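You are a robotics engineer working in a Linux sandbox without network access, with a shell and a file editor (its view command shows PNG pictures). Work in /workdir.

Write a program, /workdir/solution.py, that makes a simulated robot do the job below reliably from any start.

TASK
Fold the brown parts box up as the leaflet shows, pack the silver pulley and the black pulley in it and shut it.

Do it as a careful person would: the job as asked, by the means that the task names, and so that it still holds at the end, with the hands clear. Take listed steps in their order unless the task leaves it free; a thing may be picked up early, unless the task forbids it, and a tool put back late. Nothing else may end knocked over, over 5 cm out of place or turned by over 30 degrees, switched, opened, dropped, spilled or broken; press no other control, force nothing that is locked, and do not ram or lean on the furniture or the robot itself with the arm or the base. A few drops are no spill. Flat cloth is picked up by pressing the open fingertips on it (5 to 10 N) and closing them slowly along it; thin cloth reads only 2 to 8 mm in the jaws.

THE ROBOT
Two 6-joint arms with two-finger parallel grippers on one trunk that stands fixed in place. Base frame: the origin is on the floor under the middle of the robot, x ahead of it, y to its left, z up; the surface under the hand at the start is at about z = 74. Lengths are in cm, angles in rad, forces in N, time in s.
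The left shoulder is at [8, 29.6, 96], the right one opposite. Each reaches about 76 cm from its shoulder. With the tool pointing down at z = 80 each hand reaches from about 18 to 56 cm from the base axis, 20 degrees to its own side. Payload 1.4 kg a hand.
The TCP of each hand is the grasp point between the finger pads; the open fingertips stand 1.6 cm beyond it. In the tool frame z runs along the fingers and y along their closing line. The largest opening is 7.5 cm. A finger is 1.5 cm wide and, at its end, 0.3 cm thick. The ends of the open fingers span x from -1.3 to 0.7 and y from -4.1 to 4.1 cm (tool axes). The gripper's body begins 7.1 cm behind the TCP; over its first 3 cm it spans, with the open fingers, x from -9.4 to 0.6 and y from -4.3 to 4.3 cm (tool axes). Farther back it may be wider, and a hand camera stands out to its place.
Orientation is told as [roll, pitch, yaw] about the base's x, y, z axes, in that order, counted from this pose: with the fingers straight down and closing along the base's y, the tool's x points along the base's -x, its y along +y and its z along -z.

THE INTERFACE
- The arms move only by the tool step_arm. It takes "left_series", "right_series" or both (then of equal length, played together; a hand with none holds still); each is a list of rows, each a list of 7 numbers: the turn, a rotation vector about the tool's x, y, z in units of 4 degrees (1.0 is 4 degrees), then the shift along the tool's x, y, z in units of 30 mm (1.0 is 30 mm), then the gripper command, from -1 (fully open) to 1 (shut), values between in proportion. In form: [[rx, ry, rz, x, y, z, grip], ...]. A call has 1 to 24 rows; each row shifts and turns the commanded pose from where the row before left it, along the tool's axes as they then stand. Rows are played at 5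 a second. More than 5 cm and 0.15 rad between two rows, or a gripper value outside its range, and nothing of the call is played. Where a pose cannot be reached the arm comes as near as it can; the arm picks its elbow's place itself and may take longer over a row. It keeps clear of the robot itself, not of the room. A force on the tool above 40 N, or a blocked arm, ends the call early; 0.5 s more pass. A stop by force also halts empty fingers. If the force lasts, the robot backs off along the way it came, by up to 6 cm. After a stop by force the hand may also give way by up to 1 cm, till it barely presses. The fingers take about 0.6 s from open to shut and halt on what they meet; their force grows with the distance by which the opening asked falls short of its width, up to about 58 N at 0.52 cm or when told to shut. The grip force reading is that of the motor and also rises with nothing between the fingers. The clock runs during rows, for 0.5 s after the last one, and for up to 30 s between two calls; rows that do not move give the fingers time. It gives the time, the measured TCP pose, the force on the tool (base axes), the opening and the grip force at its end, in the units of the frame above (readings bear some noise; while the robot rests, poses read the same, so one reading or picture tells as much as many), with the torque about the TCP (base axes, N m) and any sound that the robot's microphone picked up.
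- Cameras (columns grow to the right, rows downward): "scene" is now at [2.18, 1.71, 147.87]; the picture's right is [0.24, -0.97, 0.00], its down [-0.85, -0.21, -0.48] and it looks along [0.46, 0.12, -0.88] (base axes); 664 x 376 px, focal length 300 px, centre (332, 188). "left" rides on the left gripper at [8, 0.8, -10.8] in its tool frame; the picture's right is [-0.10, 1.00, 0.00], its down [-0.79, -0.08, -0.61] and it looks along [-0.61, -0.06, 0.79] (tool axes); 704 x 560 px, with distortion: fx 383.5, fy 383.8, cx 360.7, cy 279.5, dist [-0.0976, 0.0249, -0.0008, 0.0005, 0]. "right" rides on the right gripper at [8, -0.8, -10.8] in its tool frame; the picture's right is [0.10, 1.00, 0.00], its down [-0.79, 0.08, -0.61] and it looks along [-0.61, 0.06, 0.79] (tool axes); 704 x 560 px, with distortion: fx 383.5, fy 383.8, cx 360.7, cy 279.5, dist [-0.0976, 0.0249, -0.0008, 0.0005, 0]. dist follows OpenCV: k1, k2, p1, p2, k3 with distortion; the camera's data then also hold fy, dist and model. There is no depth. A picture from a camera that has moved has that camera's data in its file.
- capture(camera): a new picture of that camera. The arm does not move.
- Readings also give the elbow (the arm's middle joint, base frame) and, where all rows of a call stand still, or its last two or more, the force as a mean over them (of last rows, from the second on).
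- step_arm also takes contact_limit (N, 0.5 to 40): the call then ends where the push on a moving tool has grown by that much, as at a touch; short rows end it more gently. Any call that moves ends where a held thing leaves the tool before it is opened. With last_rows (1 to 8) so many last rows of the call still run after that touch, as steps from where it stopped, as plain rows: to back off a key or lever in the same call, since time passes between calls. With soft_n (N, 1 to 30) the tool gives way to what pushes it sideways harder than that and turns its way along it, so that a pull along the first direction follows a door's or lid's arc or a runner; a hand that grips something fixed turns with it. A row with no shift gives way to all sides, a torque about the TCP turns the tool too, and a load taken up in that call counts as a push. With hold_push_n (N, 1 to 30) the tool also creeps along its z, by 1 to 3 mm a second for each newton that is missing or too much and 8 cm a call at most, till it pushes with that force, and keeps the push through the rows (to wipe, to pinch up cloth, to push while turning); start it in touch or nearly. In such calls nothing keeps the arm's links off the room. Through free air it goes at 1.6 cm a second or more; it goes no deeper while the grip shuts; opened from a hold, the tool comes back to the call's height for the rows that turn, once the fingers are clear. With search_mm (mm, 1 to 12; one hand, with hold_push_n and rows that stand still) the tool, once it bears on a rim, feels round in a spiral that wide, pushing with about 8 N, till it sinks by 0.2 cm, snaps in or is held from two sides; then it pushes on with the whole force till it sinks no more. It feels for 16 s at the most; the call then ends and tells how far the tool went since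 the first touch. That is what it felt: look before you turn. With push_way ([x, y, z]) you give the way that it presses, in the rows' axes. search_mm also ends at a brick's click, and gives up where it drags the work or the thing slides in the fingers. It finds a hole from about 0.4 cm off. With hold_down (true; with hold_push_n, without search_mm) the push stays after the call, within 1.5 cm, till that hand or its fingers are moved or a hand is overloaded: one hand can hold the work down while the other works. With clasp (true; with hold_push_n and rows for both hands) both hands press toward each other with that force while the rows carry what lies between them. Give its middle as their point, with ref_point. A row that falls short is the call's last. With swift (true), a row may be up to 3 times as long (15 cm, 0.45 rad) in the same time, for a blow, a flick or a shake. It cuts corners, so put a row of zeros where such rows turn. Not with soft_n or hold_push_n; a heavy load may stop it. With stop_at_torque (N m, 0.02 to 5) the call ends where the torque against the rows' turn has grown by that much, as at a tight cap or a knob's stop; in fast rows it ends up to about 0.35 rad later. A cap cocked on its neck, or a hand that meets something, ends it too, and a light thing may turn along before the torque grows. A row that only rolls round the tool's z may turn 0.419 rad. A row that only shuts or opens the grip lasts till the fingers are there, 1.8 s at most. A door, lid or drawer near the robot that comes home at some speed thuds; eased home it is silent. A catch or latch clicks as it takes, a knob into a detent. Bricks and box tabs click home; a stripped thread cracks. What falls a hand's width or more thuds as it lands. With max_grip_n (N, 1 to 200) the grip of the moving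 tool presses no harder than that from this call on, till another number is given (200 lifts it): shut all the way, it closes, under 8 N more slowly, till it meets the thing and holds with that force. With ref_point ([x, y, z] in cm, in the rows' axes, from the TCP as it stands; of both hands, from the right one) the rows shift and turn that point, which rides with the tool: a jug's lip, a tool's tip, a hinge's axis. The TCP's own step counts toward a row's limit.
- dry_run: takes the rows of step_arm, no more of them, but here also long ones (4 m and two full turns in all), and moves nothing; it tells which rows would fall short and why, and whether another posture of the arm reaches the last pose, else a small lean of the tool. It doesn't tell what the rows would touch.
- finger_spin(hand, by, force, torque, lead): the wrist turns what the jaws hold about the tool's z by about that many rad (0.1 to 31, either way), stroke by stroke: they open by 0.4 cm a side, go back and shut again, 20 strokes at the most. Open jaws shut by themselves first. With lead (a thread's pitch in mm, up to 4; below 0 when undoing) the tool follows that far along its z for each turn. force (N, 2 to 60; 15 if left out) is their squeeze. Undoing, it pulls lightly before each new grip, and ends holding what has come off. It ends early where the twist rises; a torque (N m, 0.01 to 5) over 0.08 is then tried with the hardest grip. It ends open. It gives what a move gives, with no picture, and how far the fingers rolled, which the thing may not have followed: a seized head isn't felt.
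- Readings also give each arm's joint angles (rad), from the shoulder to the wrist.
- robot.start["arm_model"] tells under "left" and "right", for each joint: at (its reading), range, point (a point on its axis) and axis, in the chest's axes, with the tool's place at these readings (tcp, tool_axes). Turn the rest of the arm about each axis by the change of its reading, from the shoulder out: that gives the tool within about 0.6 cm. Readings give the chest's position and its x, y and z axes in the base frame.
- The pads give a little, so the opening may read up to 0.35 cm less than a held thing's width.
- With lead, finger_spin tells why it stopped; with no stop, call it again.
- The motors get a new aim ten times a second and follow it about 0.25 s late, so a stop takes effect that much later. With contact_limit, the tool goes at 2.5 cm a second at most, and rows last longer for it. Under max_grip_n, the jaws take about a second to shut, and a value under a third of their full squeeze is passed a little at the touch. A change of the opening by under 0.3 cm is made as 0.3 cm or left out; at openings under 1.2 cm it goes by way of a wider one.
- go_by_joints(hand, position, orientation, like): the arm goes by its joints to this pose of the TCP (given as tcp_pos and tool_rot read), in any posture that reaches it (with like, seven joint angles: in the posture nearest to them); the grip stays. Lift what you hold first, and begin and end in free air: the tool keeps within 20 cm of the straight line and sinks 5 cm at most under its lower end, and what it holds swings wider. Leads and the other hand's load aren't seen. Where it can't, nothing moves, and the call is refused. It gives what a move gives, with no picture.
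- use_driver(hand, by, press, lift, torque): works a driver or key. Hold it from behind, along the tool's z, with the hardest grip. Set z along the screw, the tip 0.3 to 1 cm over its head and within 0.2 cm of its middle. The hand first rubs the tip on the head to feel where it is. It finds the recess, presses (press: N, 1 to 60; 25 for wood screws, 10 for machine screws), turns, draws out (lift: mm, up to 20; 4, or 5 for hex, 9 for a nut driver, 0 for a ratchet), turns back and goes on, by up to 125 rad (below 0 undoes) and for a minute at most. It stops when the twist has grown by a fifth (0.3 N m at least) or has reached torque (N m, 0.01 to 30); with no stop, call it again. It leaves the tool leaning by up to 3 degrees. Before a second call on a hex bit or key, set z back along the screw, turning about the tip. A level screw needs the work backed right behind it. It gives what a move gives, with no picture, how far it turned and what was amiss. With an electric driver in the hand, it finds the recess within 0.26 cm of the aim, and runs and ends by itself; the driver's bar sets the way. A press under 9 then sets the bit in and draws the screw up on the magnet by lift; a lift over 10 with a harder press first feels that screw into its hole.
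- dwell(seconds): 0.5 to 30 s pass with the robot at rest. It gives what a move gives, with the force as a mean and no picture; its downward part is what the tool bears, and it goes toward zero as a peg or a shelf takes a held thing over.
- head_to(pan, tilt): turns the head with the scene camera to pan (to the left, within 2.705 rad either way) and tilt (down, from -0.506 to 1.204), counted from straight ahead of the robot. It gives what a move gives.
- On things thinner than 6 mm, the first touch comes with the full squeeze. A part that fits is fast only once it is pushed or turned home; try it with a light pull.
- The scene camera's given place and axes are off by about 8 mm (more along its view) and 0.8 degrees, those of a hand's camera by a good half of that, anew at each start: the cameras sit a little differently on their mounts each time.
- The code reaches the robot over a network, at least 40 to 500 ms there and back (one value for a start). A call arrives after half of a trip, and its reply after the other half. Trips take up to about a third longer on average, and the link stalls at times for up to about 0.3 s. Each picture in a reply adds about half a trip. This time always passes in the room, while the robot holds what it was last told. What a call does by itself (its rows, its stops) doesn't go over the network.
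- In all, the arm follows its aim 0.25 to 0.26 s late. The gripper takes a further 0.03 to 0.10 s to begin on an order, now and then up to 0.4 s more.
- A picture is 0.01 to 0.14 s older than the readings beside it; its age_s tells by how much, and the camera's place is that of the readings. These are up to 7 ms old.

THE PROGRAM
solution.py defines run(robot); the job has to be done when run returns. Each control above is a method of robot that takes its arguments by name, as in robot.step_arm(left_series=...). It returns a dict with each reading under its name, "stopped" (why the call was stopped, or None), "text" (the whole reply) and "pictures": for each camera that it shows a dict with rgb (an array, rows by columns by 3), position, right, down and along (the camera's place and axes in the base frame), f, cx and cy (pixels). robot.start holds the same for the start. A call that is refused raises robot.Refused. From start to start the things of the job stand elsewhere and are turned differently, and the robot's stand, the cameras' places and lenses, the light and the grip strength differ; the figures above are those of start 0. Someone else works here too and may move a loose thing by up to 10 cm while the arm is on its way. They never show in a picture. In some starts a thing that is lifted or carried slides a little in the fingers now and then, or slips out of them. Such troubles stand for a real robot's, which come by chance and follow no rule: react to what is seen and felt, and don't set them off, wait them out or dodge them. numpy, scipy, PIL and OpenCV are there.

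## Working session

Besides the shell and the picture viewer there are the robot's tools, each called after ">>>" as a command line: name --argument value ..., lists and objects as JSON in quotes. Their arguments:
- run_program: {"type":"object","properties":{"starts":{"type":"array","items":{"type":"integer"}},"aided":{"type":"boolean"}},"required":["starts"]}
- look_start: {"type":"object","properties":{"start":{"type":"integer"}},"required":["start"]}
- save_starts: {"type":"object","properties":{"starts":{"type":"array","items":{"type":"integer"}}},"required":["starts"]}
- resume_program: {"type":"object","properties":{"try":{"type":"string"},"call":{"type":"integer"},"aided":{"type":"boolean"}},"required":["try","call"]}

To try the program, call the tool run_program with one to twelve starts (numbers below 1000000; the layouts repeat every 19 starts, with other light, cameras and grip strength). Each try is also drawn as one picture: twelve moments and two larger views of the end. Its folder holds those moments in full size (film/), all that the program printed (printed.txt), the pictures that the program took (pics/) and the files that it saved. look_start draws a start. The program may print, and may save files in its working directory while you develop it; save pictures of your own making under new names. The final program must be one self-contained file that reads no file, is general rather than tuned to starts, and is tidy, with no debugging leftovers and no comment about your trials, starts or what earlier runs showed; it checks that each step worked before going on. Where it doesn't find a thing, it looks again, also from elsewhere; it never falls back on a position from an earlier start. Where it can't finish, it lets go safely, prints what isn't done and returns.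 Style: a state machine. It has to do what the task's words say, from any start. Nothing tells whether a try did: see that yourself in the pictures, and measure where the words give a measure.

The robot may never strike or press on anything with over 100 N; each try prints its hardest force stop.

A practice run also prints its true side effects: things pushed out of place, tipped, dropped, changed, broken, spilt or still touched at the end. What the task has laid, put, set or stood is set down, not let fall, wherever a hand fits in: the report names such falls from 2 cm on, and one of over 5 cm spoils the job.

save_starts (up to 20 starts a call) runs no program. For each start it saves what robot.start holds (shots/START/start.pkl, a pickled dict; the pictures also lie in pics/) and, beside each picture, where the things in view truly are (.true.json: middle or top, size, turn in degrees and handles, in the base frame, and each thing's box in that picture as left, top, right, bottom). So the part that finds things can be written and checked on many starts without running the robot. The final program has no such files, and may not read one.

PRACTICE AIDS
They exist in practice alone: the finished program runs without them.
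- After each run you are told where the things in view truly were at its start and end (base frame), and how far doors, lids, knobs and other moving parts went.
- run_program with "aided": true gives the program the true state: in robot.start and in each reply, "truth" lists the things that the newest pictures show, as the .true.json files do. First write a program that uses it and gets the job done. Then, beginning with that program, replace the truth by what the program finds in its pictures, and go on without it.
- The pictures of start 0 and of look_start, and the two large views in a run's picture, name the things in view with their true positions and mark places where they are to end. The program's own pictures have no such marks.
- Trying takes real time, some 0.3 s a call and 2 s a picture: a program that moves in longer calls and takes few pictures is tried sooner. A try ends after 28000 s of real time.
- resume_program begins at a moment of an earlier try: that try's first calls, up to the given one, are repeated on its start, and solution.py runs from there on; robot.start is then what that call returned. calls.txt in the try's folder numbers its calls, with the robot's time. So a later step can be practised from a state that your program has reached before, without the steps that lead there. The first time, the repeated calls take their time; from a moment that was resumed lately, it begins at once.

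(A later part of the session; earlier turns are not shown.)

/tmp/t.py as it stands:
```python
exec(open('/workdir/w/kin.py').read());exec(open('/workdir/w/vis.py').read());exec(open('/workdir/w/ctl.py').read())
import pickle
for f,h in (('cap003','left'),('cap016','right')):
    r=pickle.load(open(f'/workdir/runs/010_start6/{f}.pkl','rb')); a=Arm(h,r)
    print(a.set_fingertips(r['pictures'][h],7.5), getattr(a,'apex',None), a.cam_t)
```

```bash
cd /workdir; cat s/a_kin.py s/b_box.py s/c_rig.py
```

```text
import math
from collections import namedtuple
from itertools import product

import cv2
import numpy as np
from scipy.optimize import least_squares
from scipy.spatial.transform import Rotation

# ---------------------------------------------------------------- geometry helpers

X, Y, Z = np.eye(3)
NONE = np.zeros(3)
DOWN = np.diag([-1., 1., -1.])      # tool axes with the fingers straight down
TABLE = 74.0


def vec(*v): return np.array(v, float)
def unit(v): return np.asarray(v, float) / np.linalg.norm(v)
def sind(a): return math.sin(math.radians(a))
def cosd(a): return math.cos(math.radians(a))
def turn(v): return Rotation.from_rotvec(v).as_matrix()
def rotvec(R): return Rotation.from_matrix(R).as_rotvec()
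def about(axis, degrees): return turn(np.asarray(axis, float) * math.radians(degrees))
def rot_x(a): return np.array([[1, 0, 0], [0, math.cos(a), -math.sin(a)], [0, math.sin(a), math.cos(a)]])
def rot_y(a): return np.array([[math.cos(a), 0, math.sin(a)], [0, 1, 0], [-math.sin(a), 0, math.cos(a)]])
def rot_z(a): return np.array([[math.cos(a), -math.sin(a), 0], [math.sin(a), math.cos(a), 0], [0, 0, 1]])


def tool(yaw, pitch=0.0, roll=0.0):
    """Tool axes for angles in degrees, counted from the fingers pointing down."""
    return rot_z(math.radians(yaw)) @ rot_y(math.radians(pitch)) @ rot_x(math.radians(roll)) @ DOWN


class Frame(namedtuple('Frame', 'R p')):
    """Axes and origin of a thing in the base frame."""

    @classmethod
    def on_table(cls, x, y, yaw): return cls(rot_z(math.radians(yaw)), vec(x, y, TABLE))

    @property
    def yaw(self): return math.degrees(math.atan2(self.R[1, 0], self.R[0, 0]))
    def out(self, points): return np.asarray(points) @ self.R.T + self.p
    def into(self, points): return (np.asarray(points) - self.p) @ self.R


BASE = Frame(np.eye(3), NONE)

# ---------------------------------------------------------------- arm kinematics

SIGN = {'left': 1, 'right': -1}
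OTHER = {'left': 'right', 'right': 'left'}
LOWEST = vec(-2.583, -1.536, 0.035, -1.536, 0.035, -2.059)
HIGHEST = vec(3.019, 2.059, 3.054, 1.536, 3.107, 2.059)
STIFFNESS = vec(80, 80, 80, 10, 10, 10)         # N m per rad
UPPER_ARM, FOREARM, ELBOW_BEND, WRIST = 26.4, math.hypot(24.5, 6), math.atan2(6, 24.5), 7.4
FLANGE_TO_TCP = vec(-4.4, 0, -16.63)
TIP = vec(-0.27, 0, 1.82)                       # end of the fingers in the tool frame
APEX = vec(0.52, 0, 1.5)                        # the corner of a fingertip that the hand camera sees
# Spheres (x, y, z, radius; tool frame) round a hand, and the radii along the forearm and wrist.
HAND = np.array([[-.4, 1, -.39, 1.19], [-4.47, 1.73, -5.44, 1.03], [-2.13, 4.88, -6.69, 1.34], [-6.83, 4.81, -9.3, .3],
                 [-6.24, 1.21, -17.13, 5.43], [10.12, 1.46, -10.9, .5], [2.35, .47, -12.92, 1.4]])
HAND = np.r_[HAND, HAND * [1, -1, 1, 1]]
RADII = np.r_[HAND[:, 3], 3.5, 3.5, 4.09, 3.37, 3.43]


def shoulder(hand): return vec(6, 30 * SIGN[hand], 96)


def forward(hand, q):
    """TCP, tool axes and the Jacobian of the fingertips for six joint angles."""
    s = SIGN[hand]
    A = rot_z(-s * q[0])
    across, points = A[:, 1], [shoulder(hand), shoulder(hand) + 2 * A[:, 0]]
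    for angle, link in ((q[1], (0, 0, UPPER_ARM)), (q[2] - math.pi / 2, (24.5, 0, 6)), (q[3] - math.pi / 2, (0, 0, -WRIST))):
        A = A @ rot_y(angle)
        points.append(points[-1] + A @ link)
    B = A @ rot_x(s * (q[4] - math.pi / 2)) @ rot_z(s * q[5])
    tcp, R = points[4] + B @ FLANGE_TO_TCP, B @ DOWN
    axes = np.array([-s * Z, across, across, across, s * A[:, 0], s * B[:, 2]])
    return tcp, R, np.c_[np.cross(axes, tcp + R @ TIP - np.array(points + points[4:])), axes].T


def inverse(hand, tcp, R):
    """Joint angles, their margin to the limits and the arm's spheres, for one pose or an array of poses."""
    s, A = SIGN[hand], R @ DOWN
    flange = tcp - A @ FLANGE_TO_TCP
    W = flange - shoulder(hand)
    azimuth = np.arctan2(W[..., 1], W[..., 0])
    c, n = np.cos(azimuth), np.sin(azimuth)
    ahead = c[..., None] * A[..., 0, :] + n[..., None] * A[..., 1, :]
    aside = c[..., None] * A[..., 1, :] - n[..., None] * A[..., 0, :]
    tilt = np.arctan2(ahead[..., 2], A[..., 2, 2])
    r, z = np.hypot(W[..., 0], W[..., 1]) - 2 + WRIST * np.sin(tilt), W[..., 2] + WRIST * np.cos(tilt)
    span = np.hypot(r, z)
    bend = np.arccos(np.clip((span ** 2 - UPPER_ARM ** 2 - FOREARM ** 2) / (2 * UPPER_ARM * FOREARM), -1, 1))
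    lift = np.arctan2(r, z) - np.arctan2(FOREARM * np.sin(bend), UPPER_ARM + FOREARM * np.cos(bend))
    q = np.stack([-s * azimuth, lift, bend + ELBOW_BEND, tilt - lift - bend - ELBOW_BEND + math.pi,
                  math.pi / 2 - s * np.arcsin(np.clip(aside[..., 2], -1, 1)), s * np.arctan2(aside[..., 0], aside[..., 1])], -1)
    margin = np.minimum(np.minimum(q - LOWEST, HIGHEST - q).min(-1), (UPPER_ARM + FOREARM - span) / 10)

    def point(r, z): return shoulder(hand) + np.stack([(r + 2) * c, (r + 2) * n, z], -1)
    elbow, wrist = point(UPPER_ARM * np.sin(lift), UPPER_ARM * np.cos(lift)), point(r, z)
    links = np.stack([(elbow + wrist) / 2, (elbow + 3 * wrist) / 4, wrist, (wrist + flange) / 2, flange], -2)
    return q, margin, np.concatenate([tcp[..., None, :] + np.einsum('...ij,kj->...ki', R, HAND[:, :3]), links], -2)


def gap_to_body(spheres):
    """Clearance to the plate that carries both arms."""
    dx, dz = spheres[..., 0] - 17.6, np.abs(spheres[..., 2] - 83.5) - 2.8
    return (np.hypot(np.maximum(dx, 0), np.maximum(dz, 0)) + np.minimum(np.maximum(dx, dz), 0) - RADII).min(-1)


def gap_between(a, b):
    """Least clearance between two arms, each in any number of postures."""
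    a, b = a.reshape(-1, 1, len(RADII), 1, 3), b.reshape(1, -1, 1, len(RADII), 3)
    return float((np.linalg.norm(a - b, axis=-1) - RADII[:, None] - RADII).min())


def tip_drop(R, width):
    """How far the lowest corner of the fingertips lies under their middle."""
    return 0.7 * abs(R[2, 0]) + (width / 2 + 0.15) * abs(R[2, 1])

# ---------------------------------------------------------------- the box

CARD = 0.3
def _mirror(poly): return [(-x, y) for x, y in poly][::-1]
def _sym(half): return half + _mirror(half)
_side = [(9.15, -7.82), (13.07, -7.82), (13.07, 7.82), (9.15, 7.82)]
_fear = [(9.45, -12.87), (11.88, -12.87), (12.87, -10.85), (12.87, -7.82), (9.45, -7.82)]
_bear = [(9.45, 7.82), (12.87, 7.82), (12.87, 10.5), (11.88, 12.48), (9.45, 12.48)]
_wing = [(8.68, 12.65), (9.3, 12.8), (9.92, 13.24), (10.62, 13.99), (11.24, 14.98), (11.82, 16.1), (11.82, 25.57), (8.68, 26.8)]
# name: parent, point on the crease, crease axis, outline (anticlockwise, on the flat blank)
PANELS = {
    'floor': (None, None, None, _sym([(9.15, -8.16), (9.15, 8.16)])),
    'left side': ('floor', (-9.15, 0), (0, 1), _mirror(_side)),
    'right side': ('floor', (9.15, 0), (0, -1), _side),
    'left front ear': ('left side', (0, -7.82), (-1, 0), _mirror(_fear)),
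    'right front ear': ('right side', (0, -7.82), (-1, 0), _fear),
    'left back ear': ('left side', (0, 7.82), (1, 0), _mirror(_bear)),
    'right back ear': ('right side', (0, 7.82), (1, 0), _bear),
    'front wall': ('floor', (0, -8.16), (-1, 0), _sym([(9.3, -12.07), (9.3, -9.2), (9.15, -8.16)])),
    'wall top': ('front wall', (0, -12.07), (-1, 0), _sym([(8.9, -12.73), (8.9, -12.07)])),
    'inner wall': ('wall top', (0, -12.73), (-1, 0), _sym([(3.25, -16.47), (3.4, -16.77), (6.7, -16.77), (6.85, -16.47), (8.6, -16.47), (8.89, -12.73)])),
    'back wall': ('floor', (0, 8.16), (1, 0), _sym([(9.15, 8.16), (9.15, 12.05)])),
    'lid': ('back wall', (0, 12.05), (1, 0), _sym([(8.68, 12.05), (8.68, 27.34)])),
    'left wing': ('lid', (-8.68, 0), (0, 1), _mirror(_wing)),
    'right wing': ('lid', (8.68, 0), (0, -1), _wing),
    'flap': ('lid', (0, 27.34), (1, 0), _sym([(8.28, 27.34), (7.07, 30.5)])),
}
SLOT = [(3.22, -7.3), (6.87, -7.3), (6.87, -7.73), (3.22, -7.73)]
NAMES = list(PANELS)

# ---------------------------------------------------------------- moving the arms

OPEN = 7.5
MOST_GIVE = 0.18        # a joint is never asked to stand farther than this beyond its place, in rad
Way = namedtuple('Way', 'tip R width push rows', defaults=(None, NONE, 1))     # push: force of the fingertips, in N


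class Setback(Exception):
    """A step did not go as planned."""


class Arm:
    """One arm: what it was told, what it reads and how its readings differ from the truth."""

    def __init__(self, hand, reply):
        self.hand = hand
        along, right = unit([-8, -0.8 * SIGN[hand], 10.43]), unit([-0.1 * SIGN[hand], 1, 0])
        self.mount = Frame(np.stack([right, np.cross(along, right), along], 1), vec(8, 0.8 * SIGN[hand], -10.8))
        self.eye, self.apex = self.mount, None
        self.offset, self.shift = np.zeros(6), np.zeros(3)
        self.read(reply)
        self.width = self.opening
        self.stand_still()
        self.in_step = False

    def read(self, reply):
        R = Rotation.from_euler('xyz', reply[self.hand + '_tool_rot']).as_matrix() @ DOWN
        self.reading = vec(*reply[self.hand + '_tcp_pos']), R
        self.q = inverse(self.hand, *self.reading)[0]
        self.opening, self.squeeze = reply[self.hand + '_width'], reply[self.hand + '_gripper_force']

    def stand_still(self):
        self.aim, self.goal, self.push = self.reading, self.actual(), NONE

    def actual(self, q=None):
        """Fingertips and tool axes at these joint readings."""
        tcp, R, _ = forward(self.hand, (self.q if q is None else q) + self.offset)
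        return tcp + R @ TIP + self.shift, R

    def posture(self, tip, R):
        """Joint readings, margin and spheres of the arm with its fingertips there."""
        q, margin, spheres = inverse(self.hand, tip - self.shift - R @ TIP, R)
        q = q - self.offset
        return q, np.minimum(margin, np.minimum(q - LOWEST, HIGHEST - q).min(-1)), spheres

    def command(self, tip, R, push):
        """The pose to ask for, so that the soft joints exert the push."""
        q = self.posture(tip, R)[0]
        give = forward(self.hand, q)[2][:3].T @ push / 100 / STIFFNESS
        return forward(self.hand, q + give / max(1, np.abs(give).max() / MOST_GIVE))[:2]

    def joints_at(self, picture):
        R = np.array([picture['right'], picture['down'], picture['along']]).T @ self.mount.R.T
        R = Rotation.from_matrix(R).as_matrix()
        return inverse(self.hand, picture['position'] - R @ self.mount.p, R)[0]

    def camera(self, picture):
        tip, R = self.actual(self.joints_at(picture))
        return Frame(R @ self.eye.R, tip + R @ (self.eye.p - TIP))


class Rig:
    """Both arms, moved by fingertip poses."""

    def __init__(self, robot):
        self.robot = robot
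        self.arms = {hand: Arm(hand, robot.start) for hand in SIGN}
        self.leaflet = None

    def call(self, name, **arguments):
        try:
            reply = getattr(self.robot, name)(**arguments)
        except self.robot.Refused as refusal:
            raise Setback(f'{name} was refused: {refusal}')
        for arm in self.arms.values():
            if arm.hand + '_tcp_pos' in reply:
                arm.read(reply)
        return reply

    def wait(self, seconds): self.call('dwell', seconds=seconds)

    def room(self, hand, tip, R):
        """How comfortably an arm takes a pose (below 0: not at all), and its spheres."""
        _, margin, spheres = self.arms[hand].posture(tip, R)
        gap = gap_to_body(spheres)
        if self.leaflet is not None:
            gap = np.minimum(gap, self.leaflet.gap(spheres, RADII).min(-1))
        return np.minimum(margin, gap / 10), spheres

    def move(self, ways, frame=BASE, pace=3.0, **options):
        """Take the fingertips of one or both hands through their ways, given in that frame."""
        tracks = {}
        for hand, path in ways.items():
            arm, tracks[hand] = self.arms[hand], []
            for way in path:
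                (tip0, R0), tip, R, push = arm.goal, frame.out(way.tip), frame.R @ way.R, frame.R @ way.push
                spin, width = rotvec(R0.T @ R), arm.width if way.width is None else way.width
                n = math.ceil(max(np.linalg.norm(tip - tip0) / pace, np.linalg.norm(spin) / (0.04 * pace),
                                  np.linalg.norm(push - arm.push) / 3, way.rows) - 1e-6)
                for t in np.arange(1, n + 1) / n:
                    pose = arm.command(tip0 + t * (tip - tip0), R0 @ turn(t * spin), arm.push + t * (push - arm.push))
                    tracks[hand].append((*pose, arm.width + t * (width - arm.width)))
                arm.goal, arm.push, arm.width = (tip, R), push, width
        self.play(tracks, **options)

    def play(self, tracks, **options):
        """Send lists of commanded poses and openings as rows."""
        count = max(map(len, tracks.values()))
        queue = [{hand: track[min(i, len(track) - 1)] for hand, track in tracks.items()} for i in range(count)]
        while queue:
            series, sources = {hand: [] for hand in tracks}, []
            for i, targets in enumerate(queue):
                while len(sources) < 24 and (not sources or sources[-1] != (i, True)):
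                    sources.append((i, all([self.add_row(series[hand], self.arms[hand], *targets[hand]) for hand in tracks])))
            reply = self.call('step_arm', **{hand + '_series': rows for hand, rows in series.items()}, **options)
            done = len(sources)
            if reply['stopped'] or 'short by' in reply['text'] or 'out of reach' in reply['text']:
                let_go = 'left the tool' in reply['text']
                for hand in tracks:
                    self.arms[hand].aim = self.arms[hand].reading
                    if not let_go:
                        self.arms[hand].stand_still()
                        self.arms[hand].in_step = False
                if not let_go:
                    raise Setback(f'the move was cut short ({reply["stopped"] or "out of reach"})')
                done = int(reply['text'].split('stopped in row ')[1].split()[0]) if 'stopped in row ' in reply['text'] else done
            queue = queue[sources[done - 1][0] + sources[done - 1][1]:]

    @staticmethod
    def add_row(rows, arm, tcp, R, width):
        """Append the longest row toward a pose and tell whether it gets there."""
        shift, spin = arm.aim[1].T @ (tcp - arm.aim[0]), rotvec(arm.aim[1].T @ R)
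        share = 1 / max(1, np.linalg.norm(shift) / 4.5, np.linalg.norm(spin) / 0.14)
        grip = np.clip(1 - 2 * width / OPEN, -1, 1)
        rows.append([float(v) for v in (*spin * share / math.radians(4), *shift * share / 3, grip)])
        arm.aim = arm.aim[0] + arm.aim[1] @ shift * share, arm.aim[1] @ turn(spin * share)
        return share == 1

    def get_in_step(self, hand):
        """Make the commanded pose known again: rise a little and give the pose outright."""
        arm = self.arms[hand]
        tip, R = arm.actual()
        q = arm.q - vec(0, 0.06, 0, 0, 0, 0)
        tcp, R, _ = forward(hand, np.clip(q, LOWEST + 0.08, HIGHEST - 0.08))
        self.call('go_by_joints', hand=hand, position=tcp.tolist(), orientation=Rotation.from_matrix(R @ DOWN).as_euler('xyz').tolist())
        arm.aim, arm.push, arm.in_step = (tcp, R), NONE, True
        arm.goal = arm.actual(inverse(hand, tcp, R)[0])

    def route(self, hand, start, end, height):
        """Joint readings from one posture to another, arched up to that height over the table."""
        arm = self.arms[hand]
        (tip0, _), (tip1, _) = arm.actual(start), arm.actual(end)
        length = np.linalg.norm(tip1 - tip0) + 10 * np.abs(end - start)[3:].max()
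        n, route = max(2, math.ceil(max(length / 2.6, np.abs(end - start).max() / 0.09))), []
        for t in np.arange(1, n + 1) / n:
            q = start + t * (end - start)
            tip = arm.actual(q)[0]
            least = min(max(TABLE + height, min(tip0[2], tip1[2])), tip0[2] + 1.5 * t * length, tip1[2] + 1.5 * (1 - t) * length)
            q[1] -= max(0, least - tip[2]) / np.linalg.norm((tip - shoulder(hand))[:2])
            route.append(q)
        return route

    def resting(self, hand): return vec(-0.45, -0.1, 1.75, 1.25, math.pi / 2, 0)

    def travel(self, hand, tip, R, width=None, frame=BASE, height=10):
        """Go through free air to a pose, by way of the resting posture where the direct way is tight."""
        self.travel_to_posture(hand, self.arms[hand].posture(frame.out(tip), frame.R @ R)[0], width, height)

    def travel_to_posture(self, hand, end, width=None, height=10):
        arm, other = self.arms[hand], self.arms[OTHER[hand]]
        if not arm.in_step:
            self.get_in_step(hand)
        start, rest = arm.posture(*arm.goal)[0], self.resting(hand)
        beside = inverse(other.hand, *other.aim)[2]

        def ease(route):
            room, spheres = self.room(hand, *map(np.array, zip(*map(arm.actual, route))))
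            return min(room.min(), gap_between(spheres, beside) / 10)
        route = self.route(hand, start, end, height)
        if ease(route) < 0.06:
            tucked = [np.r_[q[0], rest[1:4], q[4:]] for q in (start, end)]
            ways = [[start, *via, end] for via in ([tucked[0], tucked[1]], [tucked[0], rest, tucked[1]])]
            route = max([route] + [sum((self.route(hand, a, b, height) for a, b in zip(w, w[1:])), []) for w in ways], key=ease)
        arm.width = arm.width if width is None else width
        arm.goal, arm.push = arm.actual(end), NONE
        self.play({hand: [(*forward(hand, q)[:2], arm.width) for q in route]})

    def park(self, hand, height=10):
        arm = self.arms[hand]
        if np.abs(arm.q - self.resting(hand)).max() > 0.1:
            self.travel_to_posture(hand, self.resting(hand), max(arm.width, 1.5), height)
```

```bash
cd /workdir; cat s/e_job.py s/x_dev.py s/t.py
```

```text
# ---------------------------------------------------------------- the job

ROLL = 36           # how far a hand leans over a panel that it folds, in degrees
COMFORT = 0.13      # least joint margin of a planned pose, in rad


class Pinch:
    """One finger stands on the card `inset` inside a crease; the other takes the panel beyond it by its edge."""

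    def __init__(self, fold, hand, along, flip, pitch):
        point, outward, self.length = fold
        self.hand, self.out = hand, vec(*outward, 0)
        self.axis = np.cross(self.out, Z)
        self.point = vec(*point, CARD) + along * self.axis
        self.R = tool(math.degrees(math.atan2(outward[1], outward[0])) - 90 + 180 * flip, pitch)
        self.inset = 3.0

    def way(self, roll, width, press=0.0, rows=1, jaws=None, lift=0.0):
        Q = about(self.axis, roll)
        tip = self.point - self.inset * self.out + Q @ (self.out * width / 2 + Z * tip_drop(self.R, 0)) + Z * lift
        return Way(tip, Q @ self.R, width if jaws is None else jaws, -Z * press, rows)

    def keys(self): return {self.hand: [self.way(0, 6, lift=7), self.way(-3, 6, lift=-3), self.way(ROLL + 4, 4, lift=-3)]}

    def span(self, roll, height):
        """Opening at which the panel's edge lies that high on the outer finger."""
        return self.inset * cosd(roll) + math.sqrt(max(self.length ** 2 - (self.inset * sind(roll) + height) ** 2, 0))

    def width_for(self, angle):
        """Opening at which the outer fingertip bends the panel that far."""
        return self.inset * (cosd(ROLL) + sind(ROLL) * cosd(angle - ROLL) / sind(angle - ROLL)) - 0.3


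# point on the crease, way out from it, length of the panel; and how far along the crease a pinch may sit
FOLDS = {'right side': (((9.15, 0), (1, 0), 3.92), 4), 'left side': (((-9.15, 0), (-1, 0), 3.92), 4),
         'hem': (((0, -12.4), (0, -1), 4.07), 1), 'front wall': (((0, -8.16), (0, -1), 4.5), 1),
         'right wing': (((8.68, 20.8), (1, 0), 3.14), 2.5), 'left wing': (((-8.68, 20.8), (-1, 0), 3.14), 2.5),
         'flap': (((0, 27.34), (0, 1), 3.16), 3)}
EARS = {'left front ear': (-1, -1), 'right front ear': (1, -1), 'left back ear': (-1, 1), 'right back ear': (1, 1)}


def upright_tools(leans=(0, 14, 27)):
    """Tool axes all round, upright and leaning every way, with the lean of each."""
    return [(about(rot_z(math.radians(way)) @ X, lean) @ tool(yaw), lean) for yaw in range(0, 360, 30)
            for lean in leans for way in range(0, 360 if lean else 1, 45)]


class Job:
    def __init__(self, robot):
        self.rig = Rig(robot)
        self.arms = self.rig.arms
        self.box, self.angles = None, dict.fromkeys(NAMES[1:], 0.0)

    def angle(self, name):
        return self.angles['wall top'] + self.angles['inner wall'] if name == 'hem' else self.angles[name]

    # ---- planning

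    def rate(self, options, frame):
        """options: (hand, ways, penalty). Returns the worth of each and the spheres of its arm."""
        worth, spheres = np.zeros(len(options)), [None] * len(options)
        for hand in SIGN:
            mine = [i for i, option in enumerate(options) if option[0] == hand]
            if mine:
                tips = frame.out([[way.tip for way in options[i][1]] for i in mine])
                room, balls = self.rig.room(hand, tips, frame.R @ np.array([[way.R for way in options[i][1]] for i in mine]))
                for i, r, b in zip(mine, room.min(1), balls):
                    worth[i], spheres[i] = min(r, 0.3) - options[i][2], b
        return worth, spheres

    def pick(self, options, what):
        worth = self.rate(options, self.box)[0]
        if worth.max() < 0.03:
            raise Setback(f'no hand reaches {what}')
        return int(np.argmax(worth))

    def pick_with_holder(self, options, spots, what):
        """The best option together with a pose in which the other hand holds the box down."""
        worth, spheres = self.rate(options, self.box)
        poses = [(vec(*spot, CARD + tip_drop(R, OPEN)), R, abs(pitch)) for spot in spots for yaw in range(0, 360, 30)
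                 for pitch in (-28, -14, 0, 12, 24) for R in [tool(yaw, pitch)]]
        holds = [(hand, [Way(tip + Z * dz, R) for dz in (7, -3)], 0.001 * lean, tip) for hand in SIGN for tip, R, lean in poses]
        hold_worth, hold_spheres = self.rate(holds, self.box)
        best = (0.03, None, None)
        for i in np.argsort(-worth)[:25]:
            for j in [j for j in np.argsort(-hold_worth) if holds[j][0] != options[i][0]][:120]:
                if min(worth[i], hold_worth[j]) > best[0]:
                    score = min(worth[i], hold_worth[j], gap_between(spheres[i], hold_spheres[j]) / 20)
                    best = max(best, (score, i, j), key=lambda b: b[0])
        if best[1] is None:
            raise Setback(f'the hands cannot work together at {what}')
        hand, ways, _, tip = holds[best[2]]
        self.note('pair', what, best[0])
        return best[1], (hand, tip, ways[0].R)

    # ---- basic moves

    def move(self, hand, ways, **options): self.rig.move({hand: ways}, self.box, **options)

    def approach(self, hand, way, height=10):
        self.rig.travel(hand, way.tip, way.R, way.width, self.box, height)

    def hold_down(self, hand, tip, R, press):
        self.approach(hand, Way(tip + Z * 7, R, OPEN))
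        self.move(hand, [Way(tip + Z, R), Way(tip, R, rows=3), Way(tip, R, push=-Z * press, rows=3)], max_grip_n=200)

    def let_go(self, hand):
        tip, R = self.arms[hand].goal
        self.rig.move({hand: [Way(tip, R, rows=3), Way(tip + Z, R, rows=2), Way(tip + Z * 7, R)]})

    def drag(self, goal):
        """Slide the box over the mat by its floor."""
        press = 11
        for share in (1, 0.7, 0.45, 0.25):
            spin, shift = share * (goal.yaw - self.box.yaw), share * self.box.into(goal.p) * [1, 1, 0]
            options = []
            for hand, spot, yaw, pitch in product(SIGN, ((0, -3), (0, 3), (-3, 0), (3, 0)), range(0, 360, 20), (-25, -12, 0, 15)):
                R = tool(yaw, pitch)
                tip = vec(*spot, CARD + tip_drop(R, OPEN))
                keys = [Way(t * shift + about(Z, t * spin) @ tip + Z * dz, about(Z, t * spin) @ R)
                        for t, dz in ((0, 0), (0, 7), (0.5, -1), (1.15, -1), (1, 7))]
                options.append((hand, keys, 0.002 * abs(pitch)))
            worth = self.rate(options, self.box)[0]
            if worth.max() > COMFORT:
                break
        hand, keys, _ = options[self.pick(options, 'the floor of the box')]
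        (tip, R), (end, R1) = keys[0][:2], (keys[-1].tip - Z * 7, keys[-1].R)
        pull = unit(end - tip + 1e-6) * 0.45 * press * min(1, np.linalg.norm(end - tip) / 2) - Z * press
        self.rig.park(OTHER[hand])
        self.hold_down(hand, tip, R, press)
        self.move(hand, [Way(tip, R, push=pull, rows=2), Way(end, R1, push=pull)], pace=1.0)
        short = (end - self.box.into(self.arms[hand].actual()[0])) * [1, 1, 0]
        self.move(hand, [Way(end + short, R1, push=pull, rows=3), Way(end, R1, push=-Z * press, rows=3)], pace=1.0)
        self.let_go(hand)
        self.sense(hand)

    # ---- folding

    def pinch_at(self, name):
        fold, slack = FOLDS[name]
        pinches = [Pinch(fold, hand, along, flip, pitch) for hand in SIGN for along in (-slack, 0, slack)
                   for flip in (0, 1) for pitch in (-24, -12, 0, 12, 22)]
        options = [(p.hand, p.keys()[p.hand], 0.25 * abs(p.R[2, 0])) for p in pinches]
        pinch = pinches[self.pick(options, 'the ' + name)]
        self.note('pinch', name, pinch.hand, pinch.point, math.degrees(math.asin(pinch.R[2, 0])))
        self.rig.park(OTHER[pinch.hand])
        return pinch

    def leave_pinch(self, pinch, roll, width, press):
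        wide = min(OPEN, max(6.3, width + 1))
        self.move(pinch.hand, [pinch.way(roll, width + 0.3, press, jaws=min(OPEN, width + 1)), pinch.way(roll, wide, press * 0.8, 2),
                               pinch.way(roll / 2, wide, press / 2, 4), pinch.way(0, wide, 0, 4), pinch.way(0, wide, lift=7)],
                  max_grip_n=200)

    def bite(self, name):
        """Lift a flat panel by a quick roll of the hand, far enough for it to stay off the mat."""
        pinch, press = self.pinch_at(name), 24
        pinch.inset = 1.2 if name == 'hem' else 0.9
        hand, span = pinch.hand, pinch.inset + pinch.length
        wide = span + 0.6
        self.approach(hand, pinch.way(-3, wide, lift=6))
        self.sense(hand)
        self.move(hand, [pinch.way(-3, wide, lift=1), pinch.way(-3, wide, 0, 3), pinch.way(-3, wide, press / 3, 2)], max_grip_n=200)
        self.move(hand, [pinch.way(-2, span, press / 3, 2), pinch.way(-2, span, press, 2)])
        self.move(hand, [pinch.way(-2, span, press, jaws=0), pinch.way(-2, span, press, 4, jaws=0)], max_grip_n=18)
        span = self.arms[hand].opening
        self.move(hand, [pinch.way(roll, min(span, pinch.span(roll, 0.1)), press, jaws=0) for roll in range(4, 41, 6)])
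        self.leave_pinch(pinch, 40, span, press)
        self.sense(hand)

    def fold(self, name, angle, seconds=10):
        """Raise a panel that is off the mat: by about 55 degrees while it is low, else on to that angle."""
        pinch, now = self.pinch_at(name), self.angle(name)
        press = 22 if now < 30 else 14
        hand, height = pinch.hand, pinch.length * sind(min(now, 60)) + (0.5 if name == 'front wall' else 0)
        pinch.inset = min(3.2, 6.8 - pinch.length * cosd(now))
        width = pinch.inset + pinch.length * cosd(now)
        wide = min(OPEN, max(width + 0.8, pinch.inset + 1.5))
        self.approach(hand, pinch.way(-2.3, wide, lift=7))
        self.sense(hand)
        width = min(width - 0.55, wide - 0.4)
        self.move(hand, [pinch.way(-2.3, wide, lift=1), pinch.way(-2.3, wide, 0, 3), pinch.way(3, wide, press, 5),
                         pinch.way(3, width, press), pinch.way(3, width, press)], max_grip_n=200)
        if now < 30:
            pinch.inset = self.arms[hand].opening - pinch.length * cosd(now) - 0.1
        ways = []
        for roll in range(3, ROLL + 1, 3):
            width = min(width, pinch.span(roll, height))
            ways.append(pinch.way(roll + width / 2, width, press))
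            if pinch.inset * sind(roll) + height > 0.9 * pinch.length:
                break
        if now >= 30:
            width = pinch.width_for(angle)
            ways += [pinch.way(ROLL + 2, max(width + 0.6, pinch.width_for(115)), press, 4), pinch.way(ROLL + 2, width, press)]
        self.move(hand, ways + [ways[-1]])
        self.rig.wait(seconds)
        self.note('held', name)
        self.leave_pinch(pinch, ROLL if now >= 30 else roll, width, press)
        self.sense(hand)

    def ear_way(self, name, angle, R, push=0.0, lift=0.0, rows=1):
        """Shut fingertips against the outer face of an ear that stands at this angle."""
        sx, sy = EARS[name]
        side = self.angles['right side' if sx > 0 else 'left side']
        up, inward = vec(sx * cosd(side), 0, sind(side)), vec(-sx * sind(side), 0, cosd(side))
        along, normal = cosd(angle) * sy * Y + sind(angle) * inward, cosd(angle) * inward - sind(angle) * sy * Y
        depth = 1.3
        rise = depth / max(-up @ R[:, 2], 0.5)
        outline = np.array([[x * (0.7 + 0.8 * d * (x < 0)), y * (0.3 + 0.2 * d), -d] for x in (-1, 1) for y in (-1, 1) for d in (0, rise)])
        reach = (outline @ R.T @ normal).max() + CARD / 2
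        tip = vec(sx * 9.15, sy * 7.82, CARD / 2) + up * (3.72 - depth) + along * 3.0 - normal * reach
        return Way(tip + Z * lift, R, 0.0, normal * push, rows)

    def fold_ear(self, name, angle, seconds=10):
        start = self.angles[name] - 18
        tools = upright_tools()
        options = [(hand, [self.ear_way(name, a, R, lift=dz) for a, dz in ((start, 5), (start, 0), (70, 0), (angle, 0))], 0.003 * lean)
                   for hand in SIGN for R, lean in tools]
        spots = ((0, 20), (0, 14), (0, 4)) if EARS[name][1] < 0 else ((0, -13), (0, -4))
        i, (holder, tip, R) = self.pick_with_holder(options, spots, 'the ' + name)
        hand, Re = options[i][0], options[i][1][0].R
        self.note('ear', hand, holder, tip, Re[:, 2], Re[:, 0])
        self.rig.park(hand)
        self.hold_down(holder, tip, R, 12)
        self.approach(hand, self.ear_way(name, start, Re, lift=5))
        self.sense(hand)
        self.move(hand, [self.ear_way(name, start, Re, rows=5)] + [self.ear_way(name, a, Re, 0.9) for a in np.linspace(start + 18, angle, 16)]
                  + [self.ear_way(name, angle, Re, 0.9, rows=2)], max_grip_n=200)
        self.rig.wait(seconds)
        self.note('held', name)
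        self.move(hand, [self.ear_way(name, a, Re) for a in np.linspace(angle, 0.6 * angle - 15, 7)] + [self.ear_way(name, 0.6 * angle - 15, Re, lift=5)])
        self.let_go(holder)
        self.sense(hand)

import pickle, glob
np.set_printoptions(precision=2,suppress=True,linewidth=200)
SHORT={'left side':'LS','right side':'RS','left front ear':'LFE','right front ear':'RFE','left back ear':'LBE','right back ear':'RBE','front wall':'FW','wall top':'WT','inner wall':'IW','back wall':'BW','lid':'LID','left wing':'LW','right wing':'RW','flap':'FL'}
STD=('clock','left_','right_','chest','head pan','left joints','right joints','stops so far')
def notes(r): return ' | '.join(l for l in r['text'].split('\n') if not l.startswith(STD))
def true_state(r):
    A={}; box=None; P={}
    for t in r.get('truth') or []:
        n=t['name']; m=n[16:].replace('lid ','') if n[16:]!='lid' else 'lid'
        if n=='brown parts box': box=(*t['centre'],t['yaw'],t['tilt'])
        elif m in SHORT: A[m]=t['now']
        elif 'pulley' in n: P[n.split()[0]]=t['centre']
    return box,A,P
def true_frame(r):
    T={t['name']:t for t in r['truth']}; a=[];b=[]
    for n,k,v in (('','centre',(0,0)),(' left side','pivot',(-9.15,0)),(' right side','pivot',(9.15,0)),(' front wall','pivot',(0,-8.16)),(' back wall','pivot',(0,8.16))):
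        n='brown parts box'+n
        if n in T: a.append(complex(*v)); b.append(complex(*T[n][k][:2]))
    if len(a)<2: return None
    a=np.array(a);b=np.array(b); z=np.sum((b-b.mean())*np.conj(a-a.mean())); z/=abs(z); c=b.mean()-z*a.mean()
    return Frame.on_table(c.real,c.imag,math.degrees(np.angle(z)))
def true_text(r):
    box,A,P=true_state(r)
    return ' '.join(f'{SHORT[k]}={A[k]:.0f}' for k in SHORT if k in A and abs(A[k])>1.5)+' B'+str(box).replace(' ','')
class DevJob(Job):
    verbose=False
    def __init__(s,robot,run=None,k=0):
        super().__init__(robot); s.k=k; s.r=robot.start; s.states={}; call=s.rig.call
        def logged(name,**kw):
            try: r=call(name,**kw)
            finally: s.k+=1
            s.r={**s.r,**r}
            if name!='capture' and notes(r) and name!='go_by_joints': print('   NOTE',s.k,notes(r)[:250])
            if s.verbose and name=='step_arm': s.show(*[h for h in SIGN if h+'_series' in kw])
            return r
        s.rig.call=logged
        if run: s.load(run,k)
    def show(s,*hands):
        for h in hands:
            a=s.arms[h]; tip,R=a.actual()
            print(' ',s.k,h[0],'to',s.box.into(a.goal[0]),'err',(tip-a.goal[0])@s.box.R,(np.degrees(rotvec(R@a.goal[1].T))@s.box.R).round(1),'w%.1f g%.1f'%(a.opening,a.squeeze),true_text(s.r))
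    def mark(s,label=''):
        s.states[s.k]=({h:dict(a.__dict__) for h,a in s.arms.items()},{k:v for k,v in s.__dict__.items() if k not in('rig','arms','r','states','k','verbose')},s.rig.leaflet)
        pickle.dump(plain(s.states),open('states2.pkl','wb')); print('MARK',s.k,label,true_text(s.r))
    def load(s,run,k):
        A,D,s.rig.leaflet=unplain(pickle.load(open(glob.glob(f'/workdir/runs/{run}*/states2.pkl')[0],'rb')))[k]; s.__dict__.update(D)
        for h in A: s.arms[h].__dict__.update(A[h])
    def load_old(s,run,k):
        A,bp,bR=pickle.load(open(f'/workdir/runs/{run}/states.pkl','rb'))[k]; s.k=k
        for h,o in A.items():
            a=s.arms[h]; a.offset,a.shift,a.apex,a.eye=o['offset'],o['shift'],o['apex'],Frame(o['cam_R'],o['cam_t']); a.stand_still()
    def note(s,*a): print(s.k,*[round(float(v),2) if isinstance(v,float) else v for v in a],true_text(s.r) if a[0]=='held' else '')
    def sense(s,hand=None):
        s.rig.call('capture',camera='scene')
        s.box=true_frame(s.r) or s.box; s.angles.update(true_state(s.r)[1])
def plain(o):
    if isinstance(o,tuple) and hasattr(o,'_fields'): return ('@nt',type(o).__name__,[plain(v) for v in o])
    if isinstance(o,dict): return {k:plain(v) for k,v in o.items()}
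    if isinstance(o,(list,tuple)): return type(o)(plain(v) for v in o)
    return o
def unplain(o):
    if isinstance(o,tuple) and len(o)==3 and isinstance(o[0],str) and o[0]=='@nt': return globals()[o[1]](*[unplain(v) for v in o[2]])
    if isinstance(o,dict): return {k:unplain(v) for k,v in o.items()}
    if isinstance(o,(list,tuple)): return type(o)(unplain(v) for v in o)
    return o
def run(robot):
    j=DevJob(robot,'037',64); j.sense()
    j.drag(Frame.on_table(39.5,12,3)); j.mark('drag')
    j.fold('right side',150); j.mark()
    j.bite('left side'); j.mark()
    j.fold('left side',150); j.mark()
    j.fold('left side',150); j.mark()
    j.verbose=True
    j.fold_ear('right front ear',135); j.mark()
```

View /workdir/start0/pics/000_scene.png

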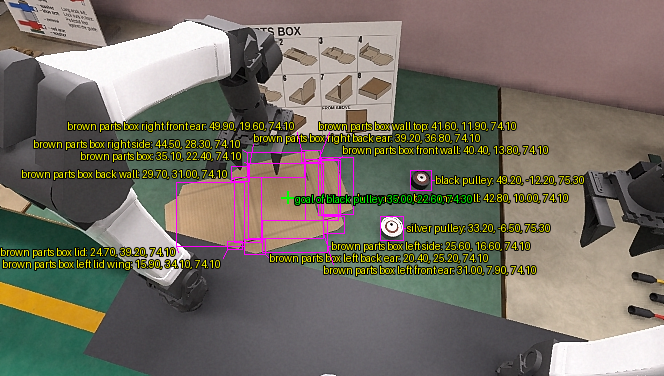

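```bash
cd /workdir; cat w/vis.py; sed -n 1,200p w/ctl.py | grep -n "def " ; ls runs/040_start6 runs/040_start6/film; cat runs/040_start6/printed.txt | tail -40
```

```text
import cv2
from scipy.optimize import least_squares
CARD = 0.3
TABLE = 74.0
def _mirror(poly): return [(-x, y) for x, y in poly][::-1]
def _sym(half): return half + _mirror(half)
_side = [(9.15, -7.82), (13.07, -7.82), (13.07, 7.82), (9.15, 7.82)]
_fear = [(9.45, -12.87), (11.88, -12.87), (12.87, -10.85), (12.87, -7.82), (9.45, -7.82)]
_bear = [(9.45, 7.82), (12.87, 7.82), (12.87, 10.5), (11.88, 12.48), (9.45, 12.48)]
_wing = [(8.68, 12.65), (9.3, 12.8), (9.92, 13.24), (10.62, 13.99), (11.24, 14.98), (11.82, 16.1), (11.82, 25.57), (8.68, 26.8)]
# name: parent, point on the crease, crease axis, outline (anticlockwise, on the flat blank)
PANELS = {
    'floor': (None, None, None, _sym([(9.15, -8.16), (9.15, 8.16)])),
    'LS': ('floor', (-9.15, 0), (0, 1), _mirror(_side)),
    'RS': ('floor', (9.15, 0), (0, -1), _side),
    'LFE': ('LS', (0, -7.82), (-1, 0), _mirror(_fear)),
    'RFE': ('RS', (0, -7.82), (-1, 0), _fear),
    'LBE': ('LS', (0, 7.82), (1, 0), _mirror(_bear)),
    'RBE': ('RS', (0, 7.82), (1, 0), _bear),
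    'FW': ('floor', (0, -8.16), (-1, 0), _sym([(9.3, -12.07), (9.3, -9.2), (9.15, -8.16)])),
    'WT': ('FW', (0, -12.07), (-1, 0), _sym([(8.9, -12.73), (8.9, -12.07)])),
    'IW': ('WT', (0, -12.73), (-1, 0), _sym([(3.25, -16.47), (3.4, -16.77), (6.7, -16.77), (6.85, -16.47), (8.6, -16.47), (8.89, -12.73)])),
    'BW': ('floor', (0, 8.16), (1, 0), _sym([(9.15, 8.16), (9.15, 12.05)])),
    'LID': ('BW', (0, 12.05), (1, 0), _sym([(8.68, 12.05), (8.68, 27.34)])),
    'LW': ('LID', (-8.68, 0), (0, 1), _mirror(_wing)),
    'RW': ('LID', (8.68, 0), (0, -1), _wing),
    'FL': ('LID', (0, 27.34), (1, 0), _sym([(8.28, 27.34), (7.07, 30.5)])),
}
SLOT = [(3.22, -7.3), (6.87, -7.3), (6.87, -7.73), (3.22, -7.73)]
def K_of(p):
    return p['f'], p.get('fy', p['f']), p['cx'], p['cy'], np.array(p.get('dist', np.zeros(5)), float)
def project(K, C):
    fx, fy, cx, cy, D = K
    z = np.maximum(C[..., 2], 1e-3); u = np.clip(C[..., 0] / z, -1.6, 1.6); v = np.clip(C[..., 1] / z, -1.6, 1.6); r2 = u * u + v * v
    k = 1 + D[0] * r2 + D[1] * r2 * r2
    return np.stack([fx * (u * k + 2 * D[2] * u * v + D[3] * (r2 + 2 * u * u)) + cx, fy * (v * k + D[2] * (r2 + 2 * v * v) + 2 * D[3] * u * v) + cy], -1)
def unproject(K, px):
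    fx, fy, cx, cy, D = K
    uv = cv2.undistortPoints(np.asarray(px, float).reshape(-1, 1, 2), np.array([[fx, 0, cx], [0, fy, cy], [0, 0, 1]]), D).reshape(-1, 2)
    return np.c_[uv, np.ones(len(uv))]
def sample(img, px):
    s = px.shape[:-1]; m = px.reshape(-1, s[-1], 2).astype('f4')
    o = cv2.remap(img, m[..., 0], m[..., 1], cv2.INTER_LINEAR, borderMode=cv2.BORDER_REPLICATE)
    return o.reshape(s + img.shape[2:])
def finger_apex(rgb, guess, reach=26):
    """Sub-pixel place of a dark fingertip that points up in a hand picture."""
    x0, y0 = int(guess[0]) - reach - 14, int(guess[1]) - reach
    cut = rgb[y0:y0 + 2 * reach + 20, x0:x0 + 2 * reach + 28, 1].astype('f4')
    big = cv2.resize(cv2.GaussianBlur(cut, (0, 0), 0.6), None, fx=4, fy=4, interpolation=cv2.INTER_CUBIC)
    dark = np.percentile(big[-40:], 12); level = np.median(big[:60]); apex = None
    for _ in range(2):
        if level < 1.5 * dark + 8: return None
        mask = cv2.morphologyEx((big < (dark + level) / 2).astype('u1'), cv2.MORPH_OPEN, cv2.getStructuringElement(cv2.MORPH_ELLIPSE, (13, 13)))
        n, lab, st, _ = cv2.connectedComponentsWithStats(mask)
        if n < 2: return None
        ys, xs = np.nonzero(lab == 1 + np.argmax(st[1:, 4]))
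        top = ys.min()
        if top < 16: return None
        near = ys < top + 12
        if np.ptp(xs[near]) > 60: return None
        apex = np.array([xs[near].mean(), np.percentile(ys[near], 5)])
        ax = int(apex[0]); level = np.median(big[top - 16:top - 8, max(ax - 16, 0):ax + 16]); dark = np.median(big[top + 12:top + 24, max(ax - 4, 0):ax + 4])
    return (apex + 0.5) / 4 - 0.5 + [x0, y0]

NAMES = list(PANELS)
def in_polygon(poly, pts):
    x, y = pts[..., 0], pts[..., 1]; inside = np.zeros(x.shape, bool)
    for (x0, y0), (x1, y1) in zip(poly, poly[1:] + poly[:1]):
        if y0 != y1: inside ^= ((y0 > y) != (y1 > y)) & (x < x0 + (y - y0) * (x1 - x0) / (y1 - y0))
    return inside
def _cut_edges(gap=0.4):
    rows = []
    loops = [(i, PANELS[n][3]) for i, n in enumerate(NAMES)] + [(0, SLOT), (0, _mirror(SLOT))]
    for k, (i, poly) in enumerate(loops):
        for a, b in zip(np.array(poly), np.roll(poly, -1, 0)):
            L = np.linalg.norm(b - a)
            if L < 0.35: continue
            n = np.array([b[1] - a[1], a[0] - b[0]]) / L; m = max(1, int(L / gap))
            for t in (np.arange(m) + 0.5) / m:
                p = a + t * (b - a)
                if k >= len(NAMES) or not any(in_polygon(PANELS[o][3], p + 0.03 * n) for o in NAMES): rows.append([*p, 0, *n, 0, i])
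    rows = np.array(rows)
    return rows[:, :3], rows[:, 3:6], rows[:, 6].astype(int)
EDGE_P, EDGE_N, EDGE_OF = _cut_edges()
def panel_frames(angles):
    Rs, ts = [np.eye(3)], [np.array([0, 0, CARD / 2])]
    for n in NAMES[1:]:
        parent, p, a, _ = PANELS[n]; j = NAMES.index(parent); p = np.array([*p, 0.]); q = math.radians(angles.get(n, 0.))
        R = Rx(q * a[0]) if a[0] else Ry(q * a[1])
        Rs.append(Rs[j] @ R); ts.append(Rs[j] @ (p - R @ p) + ts[j])
    return np.array(Rs), np.array(ts)
def fit_flat(p, Rc, tc, ranges=(35, 20, 8, 4, 3), prior=(0.06, 2.0)):
    K = K_of(p); img = cv2.GaussianBlur(p['rgb'].astype('f4'), (0, 0), 0.7); H, W = img.shape[:2]
    P = EDGE_P + [0, 0, CARD]; Tn = np.cross(EDGE_N, [0, 0, 1]); R00, e0 = Rc, -Rc.T @ tc
    for rng in ranges:
        C = P @ Rc.T + tc; px = project(K, C)
        tg = project(K, (P + 0.05 * Tn) @ Rc.T + tc) - px; n = np.c_[tg[:, 1], -tg[:, 0]]; n /= np.linalg.norm(n, axis=1)[:, None] + 1e-9
        n *= np.sign(np.sum(n * (project(K, (P + 0.05 * EDGE_N) @ Rc.T + tc) - px), 1))[:, None]
        ts = np.arange(-rng - 2, rng + 2.01, 0.5)
        prof = sample(img, px[:, None] + n[:, None] * ts[None, :, None])
        c = prof[..., 0]; dr = c[:, :-2] - c[:, 2:]; j = np.argmax(dr[:, 3:-3], 1) + 3; i = np.arange(len(j))
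        a, b, e = dr[i, j - 1], dr[i, j], dr[i, j + 1]; t = ts[j + 1] + 0.25 * np.clip((a - e) / (a - 2 * b + e - 1e-9), -2, 2)
        q = px + n * t[:, None]; ins = sample(img, (q - 3 * n)[:, None])[:, 0]; out = sample(img, q[:, None] + n[:, None] * np.array([3, 5, 8, 12])[None, :, None])
        ok = (C[:, 2] > 3) & (px[:, 0] > 8) & (px[:, 0] < W - 8) & (px[:, 1] > 8) & (px[:, 1] < H - 8) & (ins[:, 0] > 1.03 * ins[:, 1]) & (ins[:, 0] > 90) & (b > 8) & (out[..., 1] > 1.1 * out[..., 0]).any(1)
        def f(x):
            R = Rot.from_rotvec(x[:3]).as_matrix() @ Rc; t = tc + x[3:]
            return np.r_[np.sum((project(K, P[ok] @ R.T + t) - q[ok]) * n[ok], 1), Rot.from_matrix(R @ R00.T).as_rotvec() / prior[0] * rng / 8, (-R.T @ t - e0) / prior[1] * rng / 8]
        r = least_squares(f, np.zeros(6), loss='cauchy', f_scale=rng / 6); Rc = Rot.from_rotvec(r.x[:3]).as_matrix() @ Rc; tc = tc + r.x[3:]
    good = np.abs(r.fun[:-6]) < 0.8
    return Rc, tc, int(good.sum()), np.sqrt(np.median(r.fun ** 2)), np.linalg.inv(r.jac.T @ r.jac + 1e-9 * np.eye(6))
5:def unit(v): v = np.asarray(v, float); return v / np.linalg.norm(v)
6:def rotvec(R): return Rot.from_matrix(R).as_rotvec()
7:def turn(v): return Rot.from_rotvec(v).as_matrix()
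8:def jacobian(h, q):
15:    def __init__(self, side, reply):
23:    def read(self, reply):
27:    def joints_at(self, pic):
31:    def actual(self, q=None):
34:    def camera(self, pic):
37:    def joints_for(self, tip, R):
39:    def command(self, tip, R, push):
43:    def felt(self):
47:    def set_fingertips(self, pic, width):
55:    def calibrate(self, views):
57:        def misfit(v):
runs/040_start6:
calls.txt
film
film.png
pics
printed.txt
solution.py
states2.pkl

runs/040_start6/film:
00_149s.png
01_149s.png
02_160s.png
03_165s.png
04_184s.png
05_204s.png
06_212s.png
07_233s.png
08_252s.png
09_256s.png
10_285s.png
11_290s.png
MARK 71 drag RS=74 B(39.8,11.4,74.2,-3.0,0)
71 pinch right side left [9.15 4.   0.3 ] 0.0 
76 held right side RS=128 B(39.0,11.4,74.1,-3.0,0)
MARK 78  RS=76 B(39.0,11.4,74.2,-3.0,0)
78 pinch left side left [-9.15  4.    0.3 ] 12.0 
MARK 87  LS=14 RS=76 B(39.0,11.4,74.2,-3.0,0)
87 pinch left side left [-9.15  4.    0.3 ] 12.0 
92 held left side LS=22 RS=76 B(39.3,11.5,74.1,-3.0,0)
MARK 94  LS=22 RS=76 B(39.3,11.4,74.2,-3.0,0)
94 pinch left side left [-9.15  4.    0.3 ] 12.0 
99 held left side LS=74 RS=76 B(39.7,11.5,74.1,-3.0,0)
MARK 101  LS=42 RS=76 B(39.9,11.2,74.2,-3.0,0)
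101 pair the right front ear 0.26 
101 ear right left [ 0.  20.   0.3] [ 0.17  0.17 -0.97] [-0.86  0.51 -0.06] 
  102 l to [-0.  20.   7.3] err [ 0.09 -0.07 -0.03] [-0.1 -0.1  0.3] w7.5 g0.1 LS=42 RS=76 B(39.9,11.2,74.2,-3.0,0)
  103 l to [ 0.  20.   0.3] err [-0.01  0.02 -0.21] [ 0.4 -0.2 -0. ] w7.5 g0.0 LS=42 RS=76 B(39.9,11.2,74.2,-3.0,0)
  104 r to [ 12.12 -10.18   6.89] err [-0.17 -0.31 -0.15] [-0.3  0.2  0.2] w0.0 g44.1 LS=42 RS=76 B(39.9,11.2,74.2,-3.0,0)
  106 r to [ 7.3  -6.1   3.12] err [ 0.29 -0.18  0.25] [ 0.1 -0.4 -0.2] w0.0 g44.7 RS=72 RFE=128 B(39.8,11.2,74.2,-3.0,0)
107 held right front ear RS=72 RFE=128 B(39.8,11.2,74.2,-3.0,0)
  108 r to [  7.52 -10.02   8.06] err [-0.19  0.12 -0.48] [-0.5  0.2 -0.2] w0.0 g44.3 RS=71 RFE=76 B(39.8,11.2,74.1,-3.0,0)
  109 l to [-0.06 19.98  7.3 ] err [-0.13  0.13 -0.39] [0.1 0.5 0.1] w7.5 g0.1 RS=71 RFE=76 B(39.8,11.2,74.2,-3.0,0)
MARK 110  RS=71 RFE=76 B(39.8,11.2,74.2,-3.0,0)
```

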